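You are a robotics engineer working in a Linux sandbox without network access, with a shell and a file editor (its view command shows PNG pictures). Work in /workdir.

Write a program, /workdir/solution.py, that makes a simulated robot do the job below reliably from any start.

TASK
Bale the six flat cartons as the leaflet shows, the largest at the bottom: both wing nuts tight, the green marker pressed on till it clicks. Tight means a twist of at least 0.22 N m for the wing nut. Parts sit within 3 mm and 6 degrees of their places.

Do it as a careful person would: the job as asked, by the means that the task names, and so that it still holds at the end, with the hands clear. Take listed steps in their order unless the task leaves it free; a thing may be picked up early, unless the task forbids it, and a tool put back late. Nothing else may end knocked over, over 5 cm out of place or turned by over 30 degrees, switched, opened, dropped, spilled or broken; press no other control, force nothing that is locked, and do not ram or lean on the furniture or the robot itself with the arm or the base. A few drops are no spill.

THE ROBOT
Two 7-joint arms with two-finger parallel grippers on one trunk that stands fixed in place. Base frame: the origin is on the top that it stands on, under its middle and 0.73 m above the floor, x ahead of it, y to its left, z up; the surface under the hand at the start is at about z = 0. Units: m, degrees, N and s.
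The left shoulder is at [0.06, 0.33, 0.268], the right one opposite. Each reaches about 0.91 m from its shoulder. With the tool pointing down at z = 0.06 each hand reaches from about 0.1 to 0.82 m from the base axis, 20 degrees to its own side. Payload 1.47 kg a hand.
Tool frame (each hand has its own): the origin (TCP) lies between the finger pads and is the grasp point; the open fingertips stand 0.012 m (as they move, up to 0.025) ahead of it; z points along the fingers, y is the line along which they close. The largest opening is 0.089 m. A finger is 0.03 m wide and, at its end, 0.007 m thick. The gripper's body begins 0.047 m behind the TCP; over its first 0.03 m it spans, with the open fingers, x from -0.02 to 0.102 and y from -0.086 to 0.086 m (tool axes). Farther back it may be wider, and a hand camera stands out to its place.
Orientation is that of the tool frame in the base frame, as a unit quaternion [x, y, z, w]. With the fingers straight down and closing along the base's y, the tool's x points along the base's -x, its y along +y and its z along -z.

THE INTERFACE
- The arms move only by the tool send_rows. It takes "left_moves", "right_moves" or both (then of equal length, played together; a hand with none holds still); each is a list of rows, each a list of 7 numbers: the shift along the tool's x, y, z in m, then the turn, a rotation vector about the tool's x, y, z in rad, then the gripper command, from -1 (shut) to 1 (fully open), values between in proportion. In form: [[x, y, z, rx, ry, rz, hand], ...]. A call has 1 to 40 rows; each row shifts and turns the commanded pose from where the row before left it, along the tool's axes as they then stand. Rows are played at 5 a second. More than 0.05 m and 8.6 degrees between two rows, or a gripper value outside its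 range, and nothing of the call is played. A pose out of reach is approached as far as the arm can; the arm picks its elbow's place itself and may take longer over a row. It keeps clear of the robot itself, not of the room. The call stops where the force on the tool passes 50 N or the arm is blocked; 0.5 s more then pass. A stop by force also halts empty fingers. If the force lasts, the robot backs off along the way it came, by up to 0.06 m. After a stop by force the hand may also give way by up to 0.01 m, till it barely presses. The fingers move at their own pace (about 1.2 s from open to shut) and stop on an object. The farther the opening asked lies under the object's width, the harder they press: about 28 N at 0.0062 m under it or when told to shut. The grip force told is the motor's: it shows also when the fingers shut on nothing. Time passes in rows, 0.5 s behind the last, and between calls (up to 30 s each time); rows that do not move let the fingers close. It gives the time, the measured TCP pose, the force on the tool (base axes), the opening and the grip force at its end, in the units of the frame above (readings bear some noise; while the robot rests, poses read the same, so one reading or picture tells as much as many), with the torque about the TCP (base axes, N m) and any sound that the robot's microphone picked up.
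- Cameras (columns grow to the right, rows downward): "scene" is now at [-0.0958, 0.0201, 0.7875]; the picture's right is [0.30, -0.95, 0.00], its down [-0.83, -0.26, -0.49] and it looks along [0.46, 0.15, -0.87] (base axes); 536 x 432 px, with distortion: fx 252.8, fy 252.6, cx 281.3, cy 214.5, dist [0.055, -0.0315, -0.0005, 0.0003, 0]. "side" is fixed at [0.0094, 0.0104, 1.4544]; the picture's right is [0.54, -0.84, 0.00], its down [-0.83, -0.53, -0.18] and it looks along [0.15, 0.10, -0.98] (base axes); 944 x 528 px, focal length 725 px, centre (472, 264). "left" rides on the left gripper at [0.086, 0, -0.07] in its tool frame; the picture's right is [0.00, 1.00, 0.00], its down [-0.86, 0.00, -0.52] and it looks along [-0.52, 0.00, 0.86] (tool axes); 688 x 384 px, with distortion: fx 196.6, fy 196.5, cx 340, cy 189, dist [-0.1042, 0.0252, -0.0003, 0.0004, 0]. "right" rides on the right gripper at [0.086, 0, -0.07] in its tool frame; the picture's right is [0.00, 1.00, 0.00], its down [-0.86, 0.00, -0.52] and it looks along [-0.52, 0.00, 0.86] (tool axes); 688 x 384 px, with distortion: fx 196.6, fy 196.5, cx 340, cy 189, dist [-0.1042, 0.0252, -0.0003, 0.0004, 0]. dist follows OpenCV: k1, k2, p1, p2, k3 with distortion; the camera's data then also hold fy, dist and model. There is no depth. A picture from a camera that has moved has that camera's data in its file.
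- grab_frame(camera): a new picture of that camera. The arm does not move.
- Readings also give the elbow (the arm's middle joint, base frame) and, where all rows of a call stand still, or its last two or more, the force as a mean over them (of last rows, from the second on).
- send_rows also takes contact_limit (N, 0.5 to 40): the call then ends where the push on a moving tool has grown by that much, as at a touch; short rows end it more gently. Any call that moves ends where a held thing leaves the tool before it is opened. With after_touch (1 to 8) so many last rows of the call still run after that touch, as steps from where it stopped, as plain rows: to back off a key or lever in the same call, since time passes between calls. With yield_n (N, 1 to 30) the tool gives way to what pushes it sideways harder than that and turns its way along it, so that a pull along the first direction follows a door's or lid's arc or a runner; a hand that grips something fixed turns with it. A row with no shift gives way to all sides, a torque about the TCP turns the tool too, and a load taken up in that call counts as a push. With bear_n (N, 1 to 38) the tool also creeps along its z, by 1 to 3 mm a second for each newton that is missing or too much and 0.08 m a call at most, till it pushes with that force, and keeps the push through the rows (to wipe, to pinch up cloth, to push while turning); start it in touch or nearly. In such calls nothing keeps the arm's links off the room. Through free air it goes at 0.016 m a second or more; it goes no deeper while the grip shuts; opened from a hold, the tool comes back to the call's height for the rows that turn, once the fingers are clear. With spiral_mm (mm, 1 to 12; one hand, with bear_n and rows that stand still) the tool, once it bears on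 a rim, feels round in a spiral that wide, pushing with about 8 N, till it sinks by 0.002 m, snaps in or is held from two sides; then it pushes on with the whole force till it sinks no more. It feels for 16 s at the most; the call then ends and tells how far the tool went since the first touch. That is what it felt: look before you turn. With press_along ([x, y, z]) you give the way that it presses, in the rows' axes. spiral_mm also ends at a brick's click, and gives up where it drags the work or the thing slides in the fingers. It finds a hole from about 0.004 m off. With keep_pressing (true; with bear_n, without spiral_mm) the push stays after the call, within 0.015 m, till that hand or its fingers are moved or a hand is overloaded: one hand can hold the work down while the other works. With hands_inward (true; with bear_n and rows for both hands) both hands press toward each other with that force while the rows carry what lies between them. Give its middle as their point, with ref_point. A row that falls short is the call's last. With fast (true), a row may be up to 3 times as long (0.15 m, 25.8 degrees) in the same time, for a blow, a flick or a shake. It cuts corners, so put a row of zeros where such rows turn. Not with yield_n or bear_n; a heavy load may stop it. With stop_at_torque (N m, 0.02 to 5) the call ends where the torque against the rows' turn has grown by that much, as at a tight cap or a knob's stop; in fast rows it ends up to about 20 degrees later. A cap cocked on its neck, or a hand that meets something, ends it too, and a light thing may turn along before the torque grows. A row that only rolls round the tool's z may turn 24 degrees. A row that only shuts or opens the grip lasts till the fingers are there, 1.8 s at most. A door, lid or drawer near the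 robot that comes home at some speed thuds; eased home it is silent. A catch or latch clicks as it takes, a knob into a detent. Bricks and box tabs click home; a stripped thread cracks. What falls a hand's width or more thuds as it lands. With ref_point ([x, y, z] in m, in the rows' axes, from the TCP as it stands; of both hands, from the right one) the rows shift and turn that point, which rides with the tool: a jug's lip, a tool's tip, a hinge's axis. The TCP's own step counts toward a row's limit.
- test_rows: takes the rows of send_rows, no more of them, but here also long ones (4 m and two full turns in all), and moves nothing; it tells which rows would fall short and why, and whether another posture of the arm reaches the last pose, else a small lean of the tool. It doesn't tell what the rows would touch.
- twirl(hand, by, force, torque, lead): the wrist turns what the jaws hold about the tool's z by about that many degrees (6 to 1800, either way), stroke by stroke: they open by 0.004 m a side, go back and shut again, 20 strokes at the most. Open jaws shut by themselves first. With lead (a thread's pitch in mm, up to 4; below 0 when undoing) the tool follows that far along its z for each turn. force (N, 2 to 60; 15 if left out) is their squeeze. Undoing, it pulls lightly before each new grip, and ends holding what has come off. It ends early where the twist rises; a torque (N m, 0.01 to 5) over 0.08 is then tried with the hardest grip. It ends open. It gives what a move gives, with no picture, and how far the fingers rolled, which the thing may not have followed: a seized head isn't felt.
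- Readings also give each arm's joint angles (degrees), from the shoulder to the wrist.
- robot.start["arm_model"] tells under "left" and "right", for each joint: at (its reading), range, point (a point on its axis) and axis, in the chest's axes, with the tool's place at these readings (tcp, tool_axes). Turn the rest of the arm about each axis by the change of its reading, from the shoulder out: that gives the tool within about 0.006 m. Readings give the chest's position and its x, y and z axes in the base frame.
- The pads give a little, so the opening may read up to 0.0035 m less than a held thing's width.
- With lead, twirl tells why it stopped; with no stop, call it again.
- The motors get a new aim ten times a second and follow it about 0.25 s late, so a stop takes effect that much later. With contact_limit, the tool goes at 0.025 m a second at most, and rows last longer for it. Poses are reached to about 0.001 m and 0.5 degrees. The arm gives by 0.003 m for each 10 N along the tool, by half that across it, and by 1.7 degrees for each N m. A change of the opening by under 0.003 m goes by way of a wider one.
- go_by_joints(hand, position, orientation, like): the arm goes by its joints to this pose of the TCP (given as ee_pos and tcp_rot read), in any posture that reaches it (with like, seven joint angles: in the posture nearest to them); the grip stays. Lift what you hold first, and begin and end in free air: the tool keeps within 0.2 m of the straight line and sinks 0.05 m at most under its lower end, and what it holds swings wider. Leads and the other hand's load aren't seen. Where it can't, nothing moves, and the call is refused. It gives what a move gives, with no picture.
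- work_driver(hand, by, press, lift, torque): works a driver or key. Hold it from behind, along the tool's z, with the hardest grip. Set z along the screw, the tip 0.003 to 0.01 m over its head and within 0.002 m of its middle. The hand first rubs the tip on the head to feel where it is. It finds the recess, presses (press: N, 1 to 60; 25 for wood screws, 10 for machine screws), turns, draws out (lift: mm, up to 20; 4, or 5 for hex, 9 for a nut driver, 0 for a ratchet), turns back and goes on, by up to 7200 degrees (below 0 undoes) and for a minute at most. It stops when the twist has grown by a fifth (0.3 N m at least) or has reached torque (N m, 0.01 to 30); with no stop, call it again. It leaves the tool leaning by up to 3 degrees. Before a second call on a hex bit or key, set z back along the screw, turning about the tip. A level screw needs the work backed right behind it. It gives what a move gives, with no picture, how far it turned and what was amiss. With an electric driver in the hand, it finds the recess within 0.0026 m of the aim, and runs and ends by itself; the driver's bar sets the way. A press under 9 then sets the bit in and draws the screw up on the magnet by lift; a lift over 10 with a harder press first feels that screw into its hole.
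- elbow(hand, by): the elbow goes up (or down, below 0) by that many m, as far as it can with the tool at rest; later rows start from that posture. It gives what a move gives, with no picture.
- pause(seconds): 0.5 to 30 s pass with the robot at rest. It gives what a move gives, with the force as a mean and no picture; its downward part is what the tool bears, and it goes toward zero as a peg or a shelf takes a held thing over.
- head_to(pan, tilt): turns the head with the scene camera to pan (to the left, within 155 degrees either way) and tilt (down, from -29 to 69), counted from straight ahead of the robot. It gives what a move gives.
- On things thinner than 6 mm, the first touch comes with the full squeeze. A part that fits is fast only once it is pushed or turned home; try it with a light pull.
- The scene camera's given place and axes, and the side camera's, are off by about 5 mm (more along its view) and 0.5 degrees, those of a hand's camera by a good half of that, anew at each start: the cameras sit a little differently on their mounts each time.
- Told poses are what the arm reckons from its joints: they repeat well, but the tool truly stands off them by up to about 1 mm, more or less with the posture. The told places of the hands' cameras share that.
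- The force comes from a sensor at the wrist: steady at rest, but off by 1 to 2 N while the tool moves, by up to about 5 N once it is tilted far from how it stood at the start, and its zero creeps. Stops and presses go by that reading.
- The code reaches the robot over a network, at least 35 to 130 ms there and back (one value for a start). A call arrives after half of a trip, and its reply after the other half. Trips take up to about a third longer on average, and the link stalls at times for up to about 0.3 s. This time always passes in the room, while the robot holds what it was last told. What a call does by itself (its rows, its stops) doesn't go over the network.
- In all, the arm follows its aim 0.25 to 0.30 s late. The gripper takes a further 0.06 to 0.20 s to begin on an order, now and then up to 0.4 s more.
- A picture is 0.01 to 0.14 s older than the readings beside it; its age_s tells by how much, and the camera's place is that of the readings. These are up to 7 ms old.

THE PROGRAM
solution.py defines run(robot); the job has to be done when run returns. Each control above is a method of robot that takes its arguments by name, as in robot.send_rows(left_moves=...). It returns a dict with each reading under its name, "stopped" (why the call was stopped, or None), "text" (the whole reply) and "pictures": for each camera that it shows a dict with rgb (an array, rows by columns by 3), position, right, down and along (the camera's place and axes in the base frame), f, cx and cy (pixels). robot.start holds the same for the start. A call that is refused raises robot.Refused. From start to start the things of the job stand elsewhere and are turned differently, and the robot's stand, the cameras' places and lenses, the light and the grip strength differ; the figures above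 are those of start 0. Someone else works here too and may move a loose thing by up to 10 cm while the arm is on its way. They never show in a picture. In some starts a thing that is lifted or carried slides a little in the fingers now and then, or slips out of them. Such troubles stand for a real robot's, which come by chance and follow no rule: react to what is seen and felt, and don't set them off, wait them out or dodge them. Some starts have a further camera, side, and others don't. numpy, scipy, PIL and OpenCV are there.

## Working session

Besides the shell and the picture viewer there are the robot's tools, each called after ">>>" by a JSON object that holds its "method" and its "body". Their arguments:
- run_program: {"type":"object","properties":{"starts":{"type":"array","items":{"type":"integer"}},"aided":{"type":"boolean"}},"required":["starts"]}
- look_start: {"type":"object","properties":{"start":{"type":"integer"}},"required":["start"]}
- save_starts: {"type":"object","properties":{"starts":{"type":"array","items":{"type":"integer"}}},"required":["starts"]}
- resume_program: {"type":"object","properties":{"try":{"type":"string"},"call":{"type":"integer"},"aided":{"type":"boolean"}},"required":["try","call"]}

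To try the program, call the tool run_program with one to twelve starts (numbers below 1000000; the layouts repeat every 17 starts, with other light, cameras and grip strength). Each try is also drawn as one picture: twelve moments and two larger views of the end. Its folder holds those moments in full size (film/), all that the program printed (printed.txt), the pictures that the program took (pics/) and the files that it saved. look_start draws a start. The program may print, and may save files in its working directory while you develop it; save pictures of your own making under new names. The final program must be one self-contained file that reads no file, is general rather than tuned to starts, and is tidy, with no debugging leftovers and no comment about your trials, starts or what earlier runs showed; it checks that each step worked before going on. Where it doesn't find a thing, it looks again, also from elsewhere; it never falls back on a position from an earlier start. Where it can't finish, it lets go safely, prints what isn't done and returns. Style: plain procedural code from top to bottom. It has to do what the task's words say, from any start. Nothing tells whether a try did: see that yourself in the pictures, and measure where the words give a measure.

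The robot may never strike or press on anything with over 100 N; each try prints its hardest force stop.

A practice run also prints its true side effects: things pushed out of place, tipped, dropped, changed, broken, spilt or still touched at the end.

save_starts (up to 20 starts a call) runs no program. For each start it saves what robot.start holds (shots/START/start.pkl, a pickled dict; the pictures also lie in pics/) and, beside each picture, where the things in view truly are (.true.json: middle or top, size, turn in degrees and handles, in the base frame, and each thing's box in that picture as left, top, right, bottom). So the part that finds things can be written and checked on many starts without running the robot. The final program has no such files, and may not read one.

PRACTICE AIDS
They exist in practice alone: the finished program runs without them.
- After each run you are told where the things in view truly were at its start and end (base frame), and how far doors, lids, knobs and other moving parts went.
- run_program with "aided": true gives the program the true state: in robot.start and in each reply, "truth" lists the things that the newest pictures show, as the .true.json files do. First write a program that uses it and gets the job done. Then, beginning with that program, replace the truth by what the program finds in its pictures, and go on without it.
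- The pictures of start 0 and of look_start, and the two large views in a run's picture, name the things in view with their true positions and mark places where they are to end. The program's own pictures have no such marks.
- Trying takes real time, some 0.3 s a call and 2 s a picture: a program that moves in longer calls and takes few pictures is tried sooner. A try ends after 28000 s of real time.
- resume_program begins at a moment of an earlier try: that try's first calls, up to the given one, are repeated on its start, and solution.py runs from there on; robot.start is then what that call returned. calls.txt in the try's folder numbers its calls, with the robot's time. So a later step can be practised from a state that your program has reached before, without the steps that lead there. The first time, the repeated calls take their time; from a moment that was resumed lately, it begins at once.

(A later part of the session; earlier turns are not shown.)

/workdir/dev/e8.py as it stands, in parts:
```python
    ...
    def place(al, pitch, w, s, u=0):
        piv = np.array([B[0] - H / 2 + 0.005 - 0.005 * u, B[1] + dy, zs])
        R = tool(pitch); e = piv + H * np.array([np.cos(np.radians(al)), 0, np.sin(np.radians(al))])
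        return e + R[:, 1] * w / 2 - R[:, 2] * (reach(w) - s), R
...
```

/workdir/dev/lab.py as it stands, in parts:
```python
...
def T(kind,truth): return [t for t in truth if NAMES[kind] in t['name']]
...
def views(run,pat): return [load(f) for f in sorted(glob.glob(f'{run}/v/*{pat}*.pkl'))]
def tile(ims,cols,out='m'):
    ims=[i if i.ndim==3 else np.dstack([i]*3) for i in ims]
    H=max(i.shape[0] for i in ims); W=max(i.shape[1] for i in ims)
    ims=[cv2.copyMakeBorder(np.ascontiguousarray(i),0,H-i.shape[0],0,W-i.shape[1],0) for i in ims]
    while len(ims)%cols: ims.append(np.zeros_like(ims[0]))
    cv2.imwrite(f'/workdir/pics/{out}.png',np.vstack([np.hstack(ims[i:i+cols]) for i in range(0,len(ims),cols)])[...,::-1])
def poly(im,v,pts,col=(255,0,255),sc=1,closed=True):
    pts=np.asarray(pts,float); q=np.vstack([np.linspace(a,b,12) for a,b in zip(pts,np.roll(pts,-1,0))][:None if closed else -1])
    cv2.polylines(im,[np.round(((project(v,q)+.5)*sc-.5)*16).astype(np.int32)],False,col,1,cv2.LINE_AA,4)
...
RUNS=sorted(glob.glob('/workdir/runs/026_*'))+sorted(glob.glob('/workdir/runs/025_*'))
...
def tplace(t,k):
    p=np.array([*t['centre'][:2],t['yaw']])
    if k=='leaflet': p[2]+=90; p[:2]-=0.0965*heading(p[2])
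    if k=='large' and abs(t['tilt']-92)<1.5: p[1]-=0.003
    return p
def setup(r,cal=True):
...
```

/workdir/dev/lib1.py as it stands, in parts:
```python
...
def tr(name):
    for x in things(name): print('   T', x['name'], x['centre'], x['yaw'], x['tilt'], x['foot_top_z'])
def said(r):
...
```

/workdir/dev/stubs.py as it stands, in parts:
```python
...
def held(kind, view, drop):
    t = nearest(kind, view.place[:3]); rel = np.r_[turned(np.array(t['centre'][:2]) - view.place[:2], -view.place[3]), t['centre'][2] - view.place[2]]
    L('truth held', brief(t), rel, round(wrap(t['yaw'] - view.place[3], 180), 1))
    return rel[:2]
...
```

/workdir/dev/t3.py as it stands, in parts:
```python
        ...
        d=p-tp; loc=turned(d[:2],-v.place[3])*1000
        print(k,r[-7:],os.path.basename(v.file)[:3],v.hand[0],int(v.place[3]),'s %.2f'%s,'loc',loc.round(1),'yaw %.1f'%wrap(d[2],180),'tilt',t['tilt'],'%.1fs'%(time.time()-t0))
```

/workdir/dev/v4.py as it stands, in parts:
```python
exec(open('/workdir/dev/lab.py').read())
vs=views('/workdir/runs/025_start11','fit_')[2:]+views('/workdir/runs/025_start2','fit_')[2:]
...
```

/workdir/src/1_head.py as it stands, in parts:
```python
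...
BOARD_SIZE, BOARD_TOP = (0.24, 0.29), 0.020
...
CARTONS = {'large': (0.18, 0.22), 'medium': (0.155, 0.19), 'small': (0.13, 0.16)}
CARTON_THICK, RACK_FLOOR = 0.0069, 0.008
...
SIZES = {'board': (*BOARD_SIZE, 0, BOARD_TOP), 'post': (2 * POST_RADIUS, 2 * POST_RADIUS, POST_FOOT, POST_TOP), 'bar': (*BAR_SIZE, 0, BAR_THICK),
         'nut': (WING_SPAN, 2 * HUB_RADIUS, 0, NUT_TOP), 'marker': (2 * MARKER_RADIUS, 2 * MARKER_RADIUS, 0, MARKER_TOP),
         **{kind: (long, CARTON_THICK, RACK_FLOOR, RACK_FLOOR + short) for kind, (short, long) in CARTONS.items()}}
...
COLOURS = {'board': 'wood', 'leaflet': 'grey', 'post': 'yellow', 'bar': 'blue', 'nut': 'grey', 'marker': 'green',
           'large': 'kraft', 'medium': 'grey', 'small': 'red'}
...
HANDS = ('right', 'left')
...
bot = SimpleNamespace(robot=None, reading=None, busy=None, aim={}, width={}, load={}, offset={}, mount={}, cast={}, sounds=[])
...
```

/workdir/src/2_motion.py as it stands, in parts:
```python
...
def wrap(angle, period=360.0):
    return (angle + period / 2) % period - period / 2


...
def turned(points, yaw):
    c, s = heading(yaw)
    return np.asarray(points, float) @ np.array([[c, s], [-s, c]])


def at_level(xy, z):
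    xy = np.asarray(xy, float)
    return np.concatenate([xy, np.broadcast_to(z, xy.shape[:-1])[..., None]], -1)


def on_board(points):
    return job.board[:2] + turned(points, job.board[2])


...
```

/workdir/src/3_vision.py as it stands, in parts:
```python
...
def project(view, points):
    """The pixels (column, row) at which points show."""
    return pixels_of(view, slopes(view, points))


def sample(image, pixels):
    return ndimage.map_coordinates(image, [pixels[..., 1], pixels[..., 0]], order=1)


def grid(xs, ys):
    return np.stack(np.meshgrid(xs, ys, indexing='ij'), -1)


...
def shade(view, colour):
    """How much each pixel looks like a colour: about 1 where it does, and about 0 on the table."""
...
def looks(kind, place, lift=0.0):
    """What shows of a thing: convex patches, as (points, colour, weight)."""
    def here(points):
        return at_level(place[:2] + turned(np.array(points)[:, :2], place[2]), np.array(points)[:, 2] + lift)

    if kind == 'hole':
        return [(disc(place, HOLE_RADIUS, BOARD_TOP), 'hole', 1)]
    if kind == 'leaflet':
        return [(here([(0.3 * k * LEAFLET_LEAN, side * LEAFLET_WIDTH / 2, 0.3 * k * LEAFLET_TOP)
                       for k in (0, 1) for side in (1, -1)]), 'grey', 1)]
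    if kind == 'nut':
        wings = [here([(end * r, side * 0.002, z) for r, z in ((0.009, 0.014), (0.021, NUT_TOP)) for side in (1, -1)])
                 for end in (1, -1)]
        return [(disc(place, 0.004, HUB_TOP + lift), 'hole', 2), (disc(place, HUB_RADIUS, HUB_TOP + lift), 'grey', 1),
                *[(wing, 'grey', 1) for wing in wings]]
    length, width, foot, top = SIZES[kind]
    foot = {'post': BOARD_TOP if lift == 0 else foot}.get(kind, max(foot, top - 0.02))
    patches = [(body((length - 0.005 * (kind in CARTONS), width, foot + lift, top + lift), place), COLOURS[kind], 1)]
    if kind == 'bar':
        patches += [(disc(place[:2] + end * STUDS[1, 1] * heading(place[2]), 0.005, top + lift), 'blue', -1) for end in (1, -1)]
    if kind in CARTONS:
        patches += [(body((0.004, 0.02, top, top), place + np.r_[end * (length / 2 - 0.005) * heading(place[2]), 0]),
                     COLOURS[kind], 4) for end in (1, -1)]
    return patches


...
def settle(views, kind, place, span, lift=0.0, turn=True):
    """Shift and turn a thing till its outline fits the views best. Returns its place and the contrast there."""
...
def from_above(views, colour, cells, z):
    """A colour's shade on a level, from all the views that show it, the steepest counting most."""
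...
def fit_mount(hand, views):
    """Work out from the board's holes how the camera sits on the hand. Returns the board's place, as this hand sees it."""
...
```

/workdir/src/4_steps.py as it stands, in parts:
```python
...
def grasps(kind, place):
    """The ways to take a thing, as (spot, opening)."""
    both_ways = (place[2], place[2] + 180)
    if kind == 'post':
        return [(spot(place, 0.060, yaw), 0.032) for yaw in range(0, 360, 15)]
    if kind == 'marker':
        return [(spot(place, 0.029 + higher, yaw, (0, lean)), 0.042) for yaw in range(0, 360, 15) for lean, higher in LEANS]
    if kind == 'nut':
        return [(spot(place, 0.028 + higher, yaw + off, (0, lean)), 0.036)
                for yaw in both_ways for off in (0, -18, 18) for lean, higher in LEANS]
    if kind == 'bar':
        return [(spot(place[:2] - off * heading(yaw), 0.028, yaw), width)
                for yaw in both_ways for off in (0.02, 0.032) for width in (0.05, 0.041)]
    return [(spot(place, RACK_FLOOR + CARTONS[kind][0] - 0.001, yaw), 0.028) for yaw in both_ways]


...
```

View /workdir/pics/m.png

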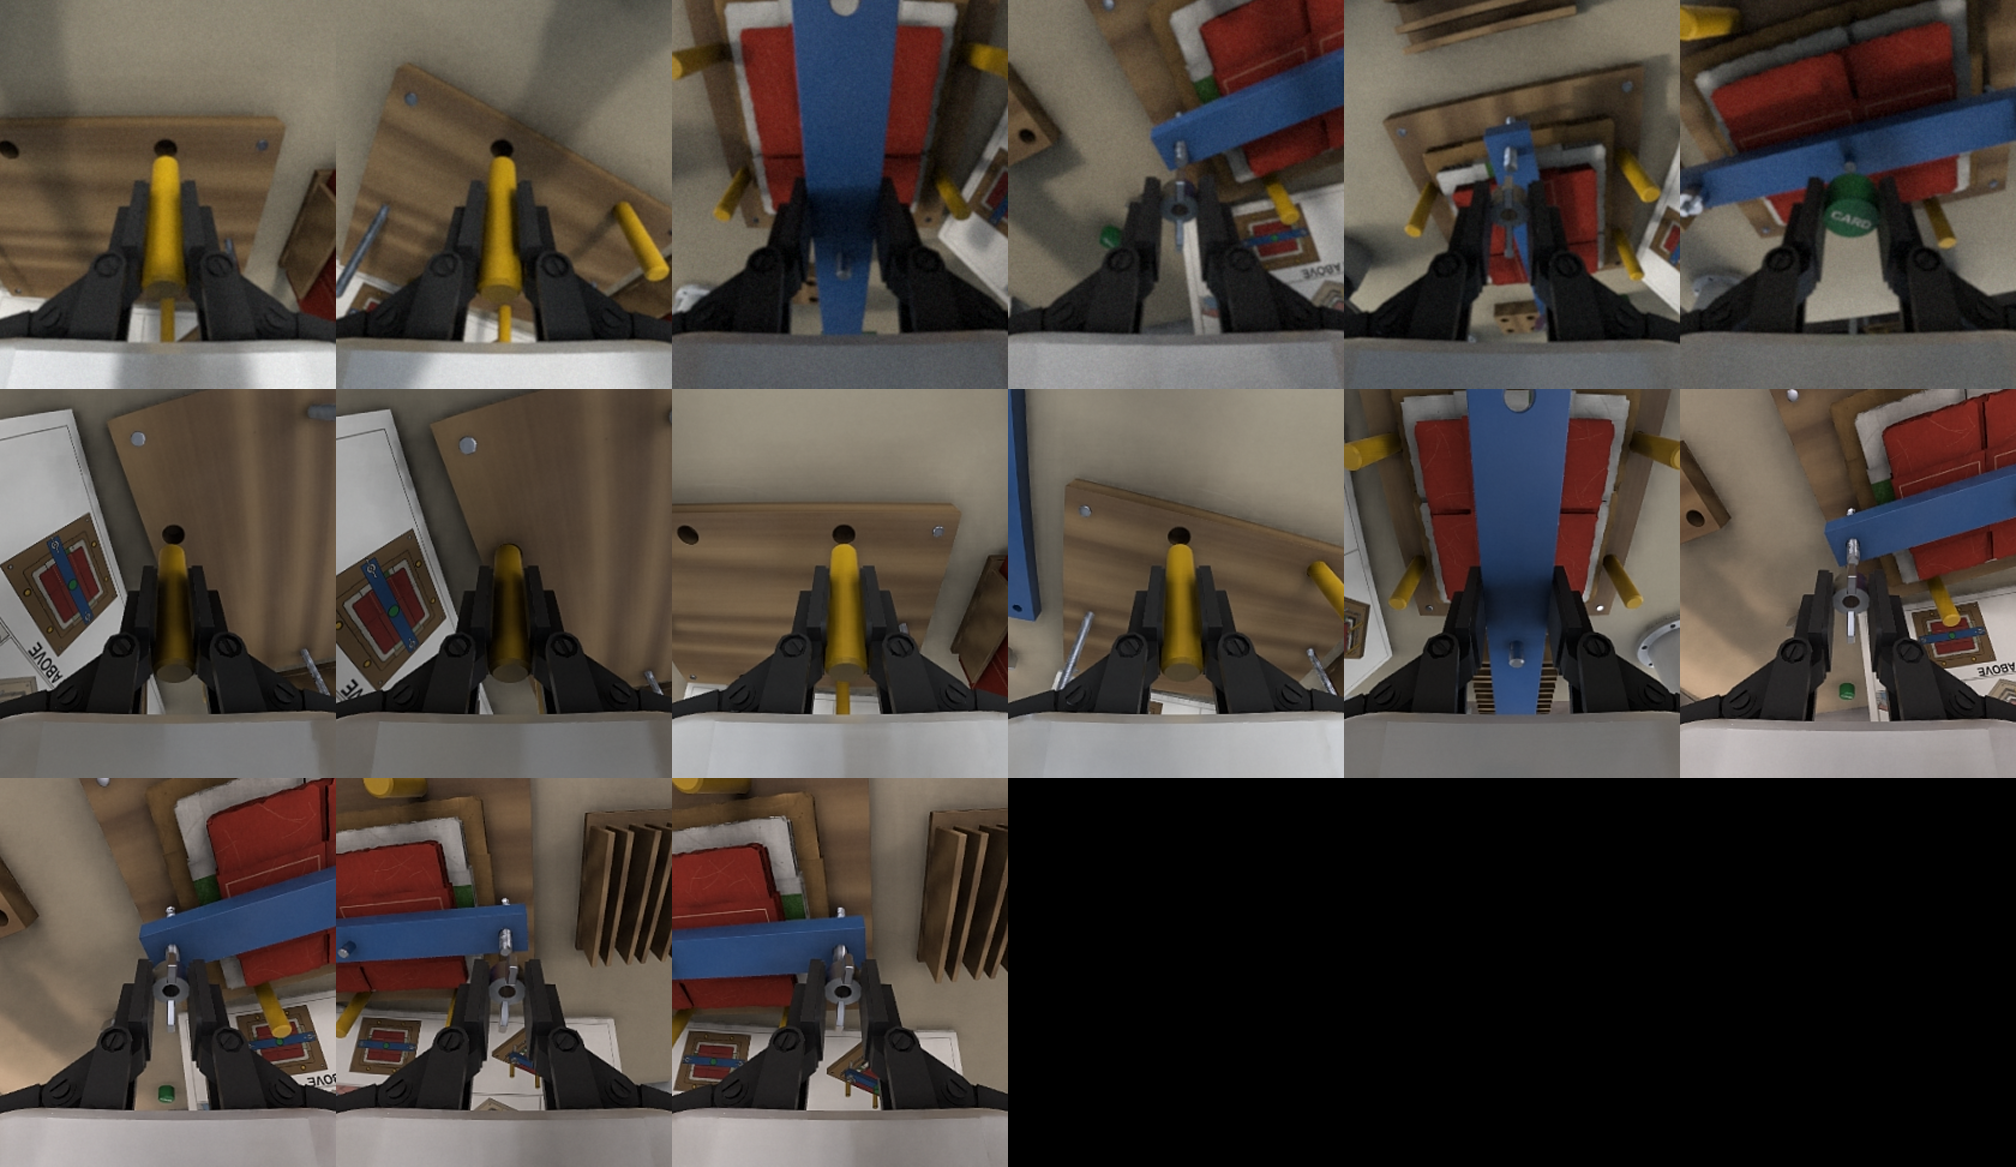

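```bash
cd /workdir && python - <<'E'
s=open('src/3_vision.py').read()
s=s.replace("""    foot = {'post': BOARD_TOP if lift == 0 else foot}.get(kind, max(foot, top - 0.02))
""","""    if kind == 'post':
        foot, top = (foot, foot + 0.02) if lift else (BOARD_TOP, top)
    elif kind in CARTONS:
        foot = top - 0.02
""")
open('src/3_vision.py','w').write(s)
E
cat > dev/t4.py <<'E'
exec(open('/workdir/dev/lab.py').read())
rng=np.random.default_rng(0)
for r in RUNS[-3:]:
    vs,rk,tr,B,bs=setup(r)
    for v in views(r,'fit_'):
        k=v.file.split('fit_')[1][:-4].replace('left','').replace('right','')
        v.place[:2]-=bot.offset[v.hand][:2]
        t=min(T(k,v.truth),key=lambda t:np.linalg.norm(np.array(t['centre'])-v.place[:3]),default=None)
        tp=tplace(t,k)*[1,1,k not in('post','marker')]; lift=t['foot_top_z'][0]-SIZES[k][2]
        p,s=settle([v],k,tp+[*rng.normal(0,.003,2),0],0.010,lift)
        d=p-tp; loc=turned(d[:2],-v.place[3])*1000
        print(k,r[-7:],os.path.basename(v.file)[:3],v.hand[0],int(v.place[3]),'s %.2f'%s,'loc',loc.round(1),'yaw %.1f'%wrap(d[2],180),'tilt',t['tilt'],'drop %.4f'%(v.place[2]-t['foot_top_z'][0]),'seen rel',(turned(p[:2]-v.place[:2],-v.place[3])*1000).round(1))
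E
python dev/t4.py
```

```text
post start11 015 l 75 s 0.32 loc [-0.5  1.3] yaw 0.0 tilt 1 drop 0.0580 seen rel [-1.2 -0.1]
post start11 017 l 75 s 0.33 loc [1.1 0.9] yaw 0.0 tilt 0 drop 0.0574 seen rel [ 1.2 -0. ]
post start11 019 l 0 s 0.34 loc [-1.9  0.1] yaw 0.0 tilt 0 drop 0.0584 seen rel [-1.1 -0.4]
post start11 021 l 30 s 0.43 loc [-2.2  0.8] yaw 0.0 tilt 0 drop 0.0558 seen rel [-2.3  0. ]
bar start11 041 r -90 s 0.56 loc [-0.2 -0.1] yaw -0.3 tilt 0 drop 0.0292 seen rel [31.2 -1. ]
nut start11 043 r -24 s 0.55 loc [0.1 0.2] yaw 0.0 tilt 0 drop 0.0285 seen rel [-1.5 -1.1]
nut start11 045 l -102 s 0.49 loc [0.3 0.6] yaw 2.0 tilt 0 drop 0.0293 seen rel [0.6 1.4]
marker start11 047 r 164 s 0.48 loc [0.2 1. ] yaw 0.0 tilt 0 drop 0.0285 seen rel [1.8 1.8]
post _start2 015 l 74 s 0.39 loc [0.5 0.3] yaw 0.0 tilt 0 drop 0.0574 seen rel [-1.5  0.3]
post _start2 016 l 74 s 0.38 loc [0.5 0.7] yaw 0.0 tilt 0 drop 0.0578 seen rel [-1.   0.3]
post _start2 018 l 74 s 0.35 loc [-0.   0.4] yaw 0.0 tilt 0 drop 0.0562 seen rel [-1.1  0.1]
post _start2 019 l 75 s 0.43 loc [0.1 0.8] yaw 0.0 tilt 0 drop 0.0565 seen rel [-0.9  0.6]
post _start2 021 l 0 s 0.40 loc [-0.   0.5] yaw 0.0 tilt 0 drop 0.0568 seen rel [-0.6 -0.9]
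post _start2 023 l 15 s 0.38 loc [-0.   0.8] yaw 0.0 tilt 1 drop 0.0570 seen rel [-0.8 -0.8]
bar _start2 043 l 90 s 0.58 loc [-0.1 -0.6] yaw -0.5 tilt 0 drop 0.0283 seen rel [30.6 -0.4]
nut _start2 045 r -19 s 0.82 loc [1.9 0.5] yaw 1.0 tilt 0 drop 0.0286 seen rel [-0.3  0.6]
nut _start2 046 r -19 s 0.92 loc [1.4 0.6] yaw 0.0 tilt 0 drop 0.0290 seen rel [-0.2  0.5]
nut _start2 048 r -4 s 0.78 loc [1.4 0.4] yaw 0.0 tilt 0 drop 0.0280 seen rel [0.1 0.4]
nut _start2 049 r -4 s 0.94 loc [2.7 1.1] yaw 0.0 tilt 0 drop 0.0290 seen rel [0.9 0.7]
post _start6 015 l 90 s 0.37 loc [0.7 0.6] yaw 0.0 tilt 0 drop 0.0575 seen rel [-0.3  1.5]
post _start6 017 l 75 s 0.38 loc [ 0.6 -0.3] yaw 0.0 tilt 0 drop 0.0573 seen rel [0.4 0.8]
post _start6 019 r 105 s 0.36 loc [-0.5 -0.2] yaw 0.0 tilt 0 drop 0.0569 seen rel [ 0.2 -0.6]
post _start6 021 r 179 s 0.40 loc [ 1.  -0.6] yaw 0.0 tilt 0 drop 0.0576 seen rel [ 1.4 -1. ]
```

```bash
cd /workdir && cat > dev/v5.py <<'E'
exec(open('/workdir/dev/lab.py').read())
ims=[]
for r in ('025_start11','025_start2'):
    r='/workdir/runs/'+r; vs,rk,tr,B,bs=setup(r)
    vs=views(r,'square'); print(len(vs))
    for v in vs[:12:2]:
        k=v.file.split('carton_')[1][:-4]
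        t=max([t for t in T(k,v.truth) if t['tilt']<20],key=lambda t:t['centre'][2]); tp=tplace(t,k); S,L=CARTONS[k]
        im=cv2.resize(v.rgb[:330,180:510],None,fx=1.5,fy=1.5,interpolation=cv2.INTER_CUBIC); v.cx-=180
        poly(im,v,at_level(tp[:2]+turned(np.array([[1,1],[1,-1],[-1,-1],[-1,1]])*[L/2,S/2],tp[2]),t['centre'][2]+.0035),sc=1.5)
        ims.append(im); print(k,(tp-B).round(4),v.hand,v.place)
tile(ims[:12],4)
E
python dev/v5.py
```

```text
12
large [ -0.003   0.001 -90.   ] left [ 0.315  0.049  0.21  90.081 -0.     0.   ]
large [ -0.004   0.001 -90.   ] left [ 0.315  0.05   0.21  90.     0.324  0.162]
medium [ -0.008  -0.001 -91.   ] left [ 0.315  0.05   0.21  90.     0.     0.   ]
medium [ -0.006   0.001 -90.   ] left [ 0.315  0.05   0.21  90.    -0.     0.   ]
small [ -0.004   0.    -90.   ] left [ 0.316  0.05   0.21  90.162  0.324  0.   ]
small [ -0.012   0.001 -90.   ] left [ 0.315  0.05   0.21  89.838  0.162 -0.162]
12
large [ -0.003   0.001 -90.   ] left [ 0.315  0.1    0.21  90.     0.162  0.162]
large [ -0.004   0.001 -90.   ] left [ 0.316  0.1    0.21  90.081  0.081  0.081]
medium [ -0.007   0.001 -90.   ] left [ 0.316  0.1    0.21  90.162 -0.243 -0.243]
medium [ -0.006   0.    -90.   ] left [ 0.315  0.101  0.21  90.    -0.162  0.   ]
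small [ -0.006   0.001 -90.   ] left [ 0.315  0.1    0.21  89.838  0.     0.162]
small [ -0.004   0.    -90.   ] left [ 0.315  0.1    0.21  90.     0.    -0.162]
```

View /workdir/pics/m.png

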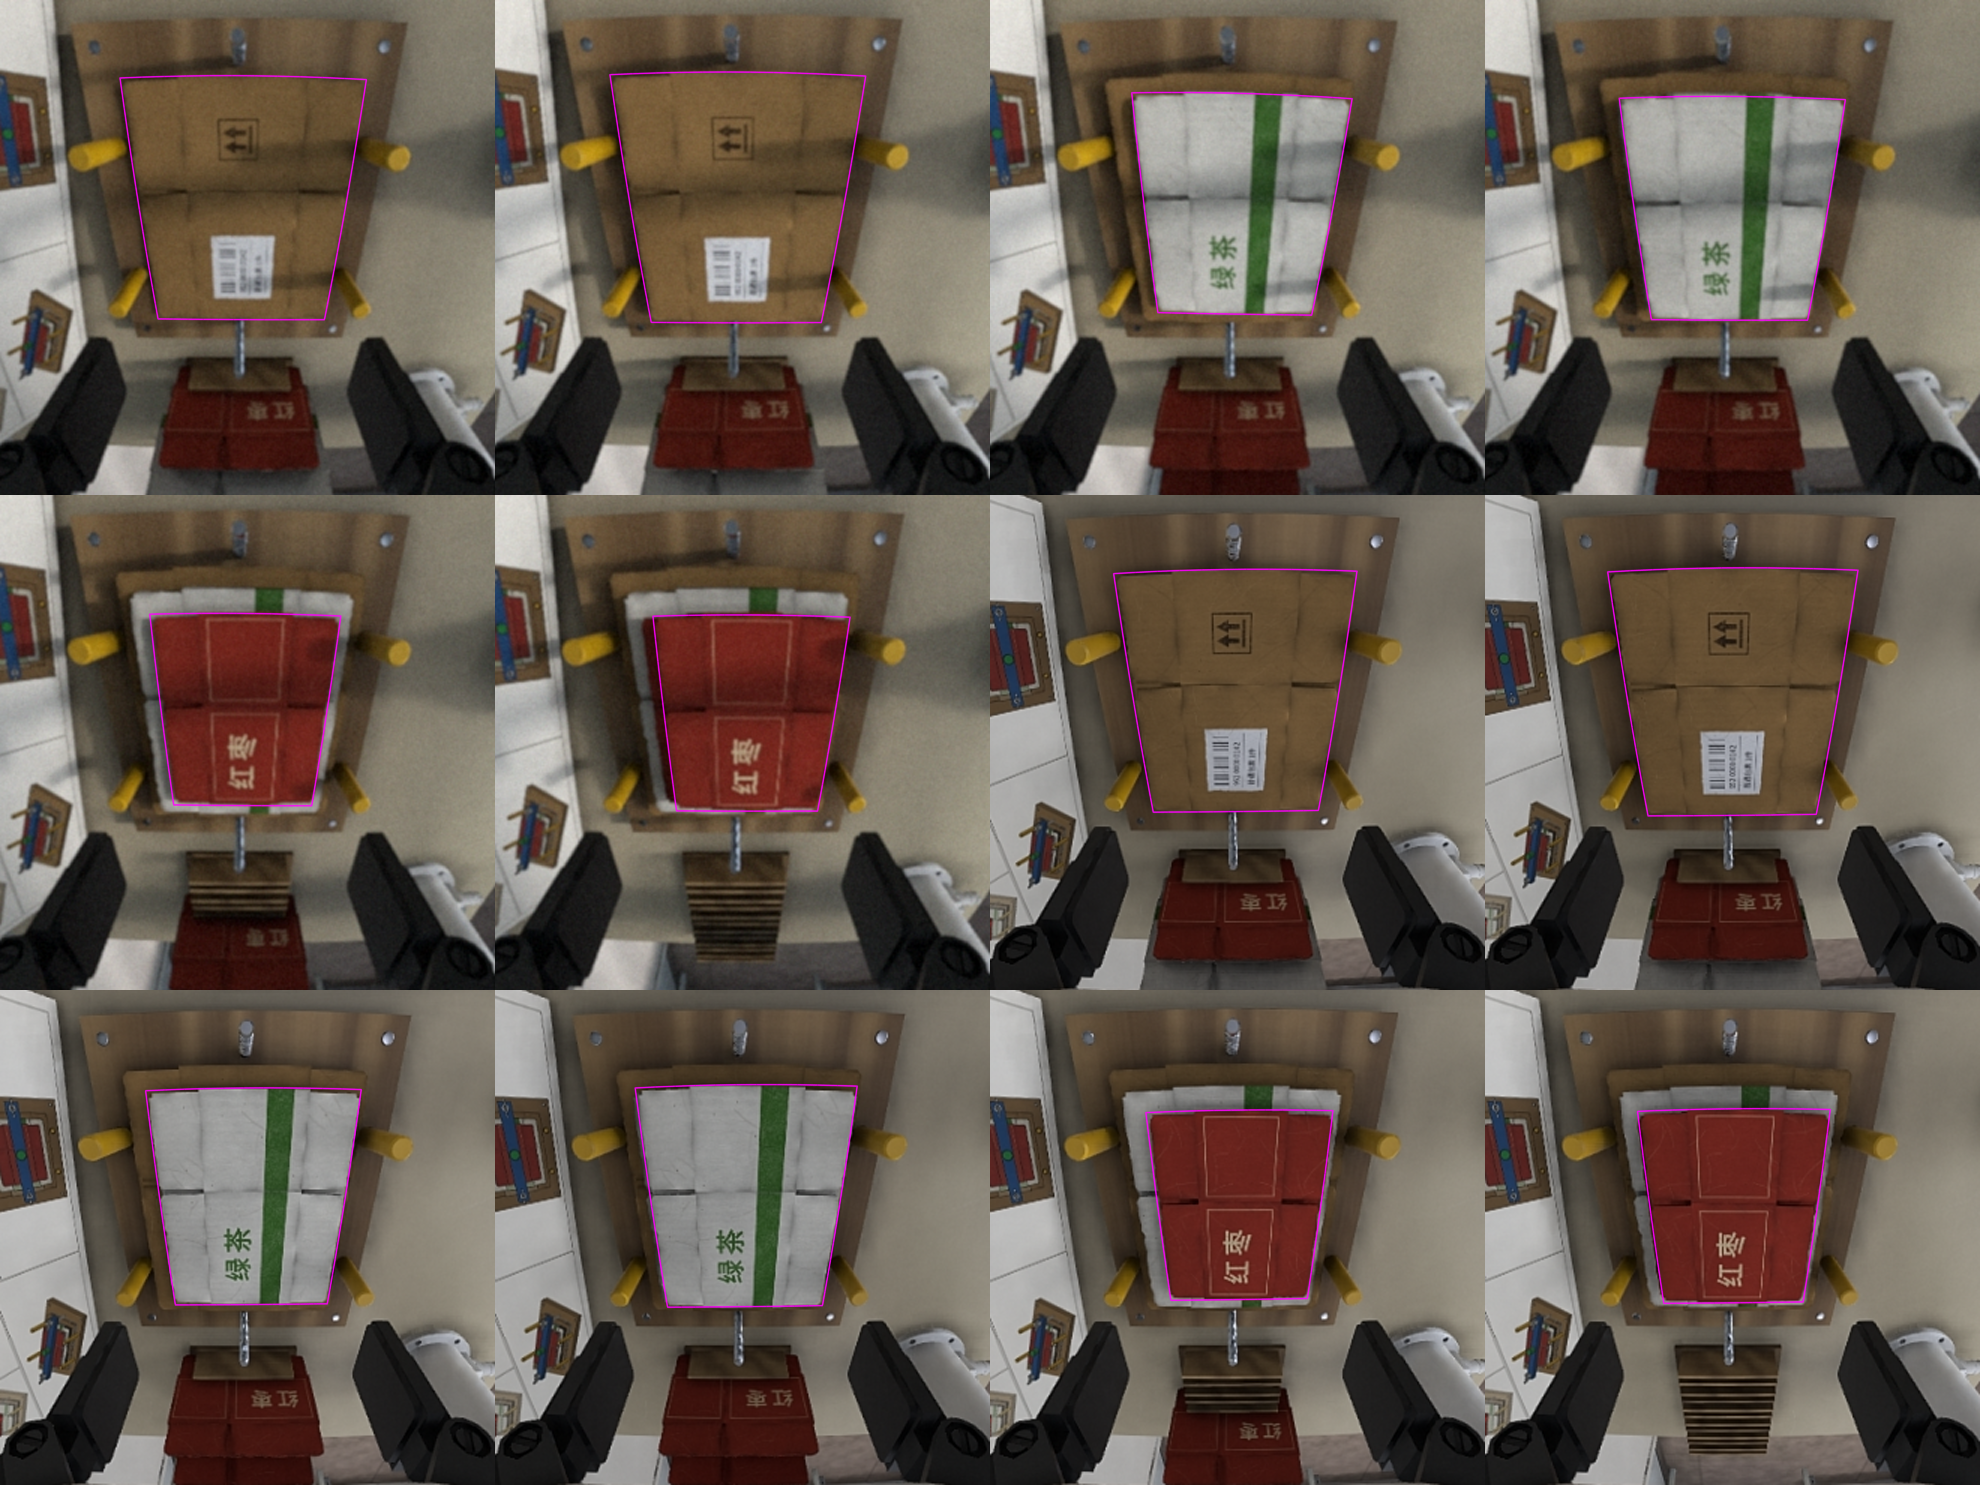

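```bash
cd /workdir && cat > dev/t5.py <<'E'
exec(open('/workdir/dev/lab.py').read())
def edges(kind,level,view):
    half=np.array(CARTONS[kind])/2; out=[]
    outward=np.arange(-0.02,0.03,0.00025)
    for side,along in PUSHES:
        side=np.array(side); tang=side[::-1]**2
        cells=grid(outward+half@side**2,along+np.linspace(-0.02,0.02,21))@np.array([side,tang])
        prof=sample(shade(view,COLOURS[kind]),project(view,at_level(on_board(cells),level+CARTON_THICK))).mean(1)
        slope=-ndimage.gaussian_filter1d(prof,5,order=1)/0.25
        out.append((outward[slope.argmax()]*1000,slope.max()))
    return np.array(out)
PUSHES=[((1,0),0),((-1,0),0),((0,1),0.045),((0,1),-0.045),((0,-1),0.045),((0,-1),-0.045)]
for r in RUNS[-3:]:
    vs,rk,tr,B,bs=setup(r)
    for v in views(r,'square'):
        k=v.file.split('carton_')[1][:-4]
        t=max([t for t in T(k,v.truth) if t['tilt']<20],key=lambda t:t['centre'][2]); d=(tplace(t,k)-B)*[1000,1000,1]
        lev=BOARD_TOP+round((t['centre'][2]-.0235)/CARTON_THICK)*CARTON_THICK
        e=edges(k,lev,v); ex=np.array([d[0],-d[0],d[1],d[1],-d[1],-d[1]])
        print(r[-2:],k[:3],d.round(1),(e[:,0]-ex).round(1),e[:,1].round(2))
E
python dev/t5.py
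```

```text
11 lar [ -3.   1. -90.] [30.3 23.5 26.  25.5  0.8  0.5] [0.11 0.1  0.07 0.07 0.08 0.08]
11 lar [ -1.   1. -90.] [28.  25.8 26.3 26.   0.8  0. ] [0.11 0.09 0.06 0.07 0.08 0.08]
11 lar [ -4.   1. -90.] [27.5 19.5 20.5 20.   1.   0.5] [0.1  0.1  0.07 0.07 0.09 0.07]
11 lar [ -1.   1. -90.] [24.  22.8 21.  20.5  1.3  0. ] [0.09 0.1  0.08 0.07 0.08 0.08]
11 med [ -8.  -1. -91.] [-0.7 -1.  -3.5 -1.8 -1.5 -1.7] [0.25 0.29 0.21 0.17 0.25 0.17]
11 med [  0.  -1. -90.] [-1.7 -0.5 -2.3 -2.3 -1.7 -1.7] [0.23 0.28 0.21 0.21 0.23 0.22]
11 med [ -6.   1. -90.] [ 0.8 -0.5 -2.5 -2.3 -0.5 -0.2] [0.26 0.28 0.22 0.17 0.25 0.2 ]
11 med [ -1.   1. -90.] [-1.  -1.  -2.  -2.5 -1.  -0.5] [0.23 0.28 0.21 0.21 0.22 0.22]
11 sma [ -4.   0. -90.] [-1.7 -1.7 -4.3 -4.3 -2.  -1.2] [0.24 0.25 0.17 0.18 0.22 0.25]
11 sma [  0.   0. -90.] [-2.  -1.5 -4.  -4.3 -1.7 -1.5] [0.25 0.25 0.18 0.18 0.23 0.24]
11 sma [-12.   1. -90.] [ 7.  -1.5 -4.5 -3.3 -0.7  0. ] [0.26 0.22 0.13 0.16 0.23 0.26]
11 sma [  0.   1. -90.] [-1.7 -1.5 -4.  -4.5 -1.  -0.5] [0.24 0.25 0.18 0.18 0.24 0.25]
t2 lar [ -3.   1. -90.] [30.  23.8 26.3 26.5  0.  -0.7] [0.1  0.09 0.07 0.06 0.09 0.1 ]
t2 lar [  0.   1. -90.] [27.  26.8 26.3 26.5  0.8 -0.5] [0.1  0.09 0.07 0.06 0.09 0.1 ]
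t2 lar [ -4.   1. -90.] [28.  19.5 20.5 21.8  0.3 -1. ] [0.11 0.09 0.08 0.07 0.09 0.1 ]
t2 lar [  0.   1. -90.] [24.  23.5 21.3 22.5  0.8 -1. ] [0.11 0.09 0.07 0.07 0.09 0.1 ]
t2 med [ -7.   1. -90.] [-1.7 -1.2 -2.8 -1.8 -2.5 -3. ] [0.24 0.29 0.23 0.18 0.25 0.16]
t2 med [  0.   1. -90.] [-2.  -1.  -2.5 -2.  -2.  -2.7] [0.22 0.28 0.22 0.21 0.23 0.21]
t2 med [ -6.   0. -90.] [ 1.  -1.  -2.5 -1.  -2.2 -3.2] [0.25 0.29 0.23 0.18 0.25 0.16]
t2 med [  0.   1. -90.] [-1.  -1.5 -2.5 -2.  -1.7 -2.5] [0.22 0.28 0.22 0.23 0.24 0.21]
t2 sma [ -6.   1. -90.] [-1.7 -1.2 -3.3 -1.8 -2.  -2.2] [0.27 0.26 0.18 0.2  0.23 0.23]
t2 sma [  0.   1. -90.] [-1.  -2.  -3.  -2.5 -1.7 -2.5] [0.26 0.26 0.19 0.19 0.25 0.24]
t2 sma [ -4.   0. -90.] [ 0.8 -1.7 -3.3 -2.  -1.7 -2.5] [0.29 0.26 0.19 0.2  0.25 0.24]
t2 sma [  1.   0. -90.] [-1.2 -1.2 -2.3 -2.5 -2.  -2.2] [0.26 0.27 0.2  0.19 0.25 0.24]
t6 lar [ -3.   0. -90.] [29.8 23.8 27.5 27.5  0.  -0.5] [0.1  0.09 0.07 0.07 0.07 0.08]
```

```bash
cd /workdir && sed -i "s/outward=np.arange(-0.02,0.03,0.00025)/outward=np.arange(-0.015,0.011 if kind=='large' else 0.03,0.00025)/" dev/t5.py && python dev/t5.py | grep lar
```

```text
11 lar [ -3.   1. -90.] [ 1.3  1.  -3.8  1.2  0.8  0.5] [0.05 0.06 0.03 0.03 0.08 0.08]
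11 lar [ -1.   1. -90.] [ 2.3  0.  -2.8  2.   0.8  0. ] [0.06 0.06 0.03 0.03 0.08 0.08]
11 lar [ -4.   1. -90.] [1.8 2.  2.5 1.7 1.  0.5] [0.09 0.06 0.03 0.03 0.09 0.07]
11 lar [ -1.   1. -90.] [2.3 0.8 3.7 2.2 1.3 0. ] [0.07 0.05 0.04 0.03 0.08 0.08]
t2 lar [ -3.   1. -90.] [ 0.8  0.5 -2.5  1.2  0.  -0.7] [0.06 0.08 0.04 0.05 0.09 0.1 ]
t2 lar [  0.   1. -90.] [ 1.5 -0.5 -1.5  0.2  0.8 -0.5] [0.05 0.08 0.04 0.05 0.09 0.1 ]
t2 lar [ -4.   1. -90.] [ 1.8  0.3 -3.3  2.2  0.3 -1. ] [0.1  0.09 0.04 0.05 0.09 0.1 ]
t2 lar [  0.   1. -90.] [ 1.5  0.3 -3.   2.2  0.8 -1. ] [0.07 0.09 0.03 0.05 0.09 0.1 ]
t6 lar [ -3.   0. -90.] [ 1.   0.3 -1.7  1.3  0.  -0.5] [0.05 0.07 0.04 0.04 0.07 0.08]
```

```bash
cd /workdir && cat > dev/t6.py <<'E'
exec(open('/workdir/dev/lab.py').read())
for r in RUNS[int(sys.argv[1])::2]:
    vs,rk,tr,B,bs=setup(r); o=[]
    a=[bs[h][0]*[1000,1000,1] for h in HANDS]; b=[]
    for h in HANDS:
        bot.offset[h][:2]=0; bot.mount[h]=np.zeros(6)
        b.append((fit_mount(h,views(r,'calibrate_'+h)+[v for v in vs+rk if v.hand==h])-B)*[1000,1000,1]); o.append((len(bot.fit),int((bot.fit<1.2).sum())))
    xs=np.arange(0.4,0.95,0.004); cells=grid(xs,np.arange(-0.5,0.6,0.004))
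    im=from_above(vs,'table',cells,0); prof=np.percentile(im,85,axis=1); 
    print(r[-7:],B[:2],np.round(a,1).tolist(),np.round(b,1).tolist(),o,'wall',xs[np.gradient(ndimage.gaussian_filter1d(prof,2)).argmin()].round(3), xs[np.argmax(prof<0.3)].round(3))
E
(python dev/t6.py 0 > /tmp/a0 & python dev/t6.py 1 > /tmp/a1; wait); cat /tmp/a0 /tmp/a1
```

```text
start17 [0.315 0.15 ] [[-0.9, -1.8, -0.0], [0.3, 0.5, -0.8]] [[-0.9, -1.8, -0.0], [0.3, 0.5, -0.1]] [(21, 21), (32, 32)] wall 0.488 0.736
start19 [0.315 0.1  ] [[1.0, 0.5, 0.1], [-1.6, 0.9, -0.6]] [[1.0, 0.5, 0.1], [-1.6, 0.8, -0.1]] [(21, 21), (32, 32)] wall 0.736 0.856
start21 [0.315 0.15 ] [[-0.8, 0.8, 0.2], [0.5, -2.0, -0.2]] [[-0.8, 0.8, 0.1], [0.4, -2.0, -0.1]] [(21, 21), (32, 32)] wall 0.736 0.744
start23 [0.315 0.3  ] [[0.5, 0.7, 0.3], [-0.6, -2.5, 0.0]] [[0.7, 0.5, -0.2], [-0.5, -2.5, -0.1]] [(18, 17), (34, 34)] wall 0.736 0.4
start25 [0.315 0.1  ] [[1.2, -0.9, 0.2], [1.1, 0.9, -0.6]] [[1.2, -0.9, 0.0], [1.0, 0.9, -0.2]] [(21, 21), (32, 32)] wall 0.736 0.74
start27 [0.315 0.1  ] [[0.4, 1.8, -0.5], [-0.8, 0.9, -0.1]] [[0.4, 1.8, 0.1], [-0.9, 0.8, 0.2]] [(21, 21), (32, 32)] wall 0.736 0.836
start11 [0.315 0.05 ] [[-0.7, -0.2, -0.1], [1.2, -0.3, 0.3]] [[-0.8, -0.2, 0.1], [1.2, -0.3, 0.2]] [(23, 22), (18, 18)] wall 0.732 0.74
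_start6 [0.315 0.3  ] [[-0.0, 0.8, 0.1], [-0.8, -0.8, -0.0]] [[0.0, 0.7, -0.1], [-0.8, -0.8, -0.0]] [(17, 17), (22, 22)] wall 0.736 0.74
start18 [0.315 0.1  ] [[-0.6, -0.8, -0.6], [0.9, -0.3, 0.2]] [[-0.6, -0.8, 0.0], [0.9, -0.4, -0.1]] [(21, 21), (32, 32)] wall 0.732 0.812
start20 [0.265 0.15 ] [[-0.3, 1.2, 0.1], [0.4, -1.0, -0.3]] [[-0.3, 1.2, 0.0], [0.4, -0.9, 0.0]] [(21, 21), (32, 32)] wall 0.684 0.4
start22 [0.315 0.1  ] [[0.2, 0.9, -0.4], [0.8, -1.3, -0.6]] [[0.2, 1.0, 0.0], [0.8, -1.2, -0.2]] [(22, 22), (32, 32)] wall 0.736 0.744
start24 [0.315 0.1  ] [[0.3, -2.1, 0.2], [0.3, 0.2, 0.0]] [[0.3, -2.1, 0.0], [0.3, 0.0, -0.1]] [(22, 22), (32, 32)] wall 0.736 0.744
start26 [0.315 0.1  ] [[-0.6, 1.1, 0.2], [-0.6, -1.1, -0.3]] [[-0.6, 1.1, 0.1], [-0.7, -1.1, -0.0]] [(22, 22), (32, 32)] wall 0.736 0.4
start28 [0.315 0.05 ] [[0.6, 0.8, 0.1], [-0.2, -1.0, -0.4]] [[0.6, 0.8, 0.0], [-0.2, -1.0, -0.1]] [(24, 24), (30, 30)] wall 0.736 0.864
_start2 [0.315 0.1  ] [[-0.4, -0.1, 0.0], [-0.2, -1.2, -0.5]] [[-0.4, 0.0, -0.1], [-0.2, -1.2, -0.0]] [(22, 21), (20, 20)] wall 0.74 0.4
```

```bash
cd /workdir
cat > dev/t6.py <<'E'
exec(open('/workdir/dev/lab.py').read())
ims=[]
for r in RUNS[int(sys.argv[1])::2]:
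    vs,rk,tr,B,bs=setup(r,False); o=[]
    xs=np.arange(0.5,0.9,0.004); cells=grid(xs,np.arange(-0.5,0.6,0.004))
    im=from_above(vs,'grey',cells,0); st=ndimage.gaussian_filter1d(im,2,axis=0,order=1); prof=st.clip(-.05,.05).mean(1)
    p2=ndimage.gaussian_filter1d(np.percentile(im,10,axis=1),2,order=1)
    print(r[-7:],B[:2],'wall',xs[prof.argmax()].round(3),xs[p2.argmax()].round(3),p2.max().round(3),np.sort(p2[np.abs(xs-xs[p2.argmax()])>.02])[-1].round(3))
    ims.append(((from_above(vs,'grey',grid(np.arange(0,0.9,0.004),np.arange(-0.9,0.8,0.004)),0)+.5)*150).clip(0,255).astype(np.uint8)[::-1,::-1])
if sys.argv[1]=='0': tile(ims,3)
E
(python dev/t6.py 0 > /tmp/a0 & python dev/t6.py 1 > /tmp/a1; wait); cat /tmp/a0 /tmp/a1
```

```text
start17 [0.315 0.15 ] wall 0.728 0.544 0.063 0.029
start19 [0.315 0.1  ] wall 0.736 0.732 0.143 0.063
start21 [0.315 0.15 ] wall 0.74 0.736 0.17 0.032
start23 [0.315 0.3  ] wall 0.724 0.728 0.166 0.058
start25 [0.315 0.1  ] wall 0.72 0.74 0.124 0.038
start27 [0.315 0.1  ] wall 0.74 0.852 0.066 0.05
start11 [0.315 0.05 ] wall 0.748 0.74 0.078 0.046
_start6 [0.315 0.3  ] wall 0.724 0.728 0.159 0.055
start18 [0.315 0.1  ] wall 0.616 0.86 0.1 0.054
start20 [0.265 0.15 ] wall 0.684 0.684 0.11 0.066
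start22 [0.315 0.1  ] wall 0.724 0.732 0.127 0.089
start24 [0.315 0.1  ] wall 0.724 0.732 0.162 0.052
start26 [0.315 0.1  ] wall 0.72 0.732 0.156 0.062
start28 [0.315 0.05 ] wall 0.74 0.74 0.078 0.057
_start2 [0.315 0.1  ] wall 0.74 0.736 0.153 0.065
```

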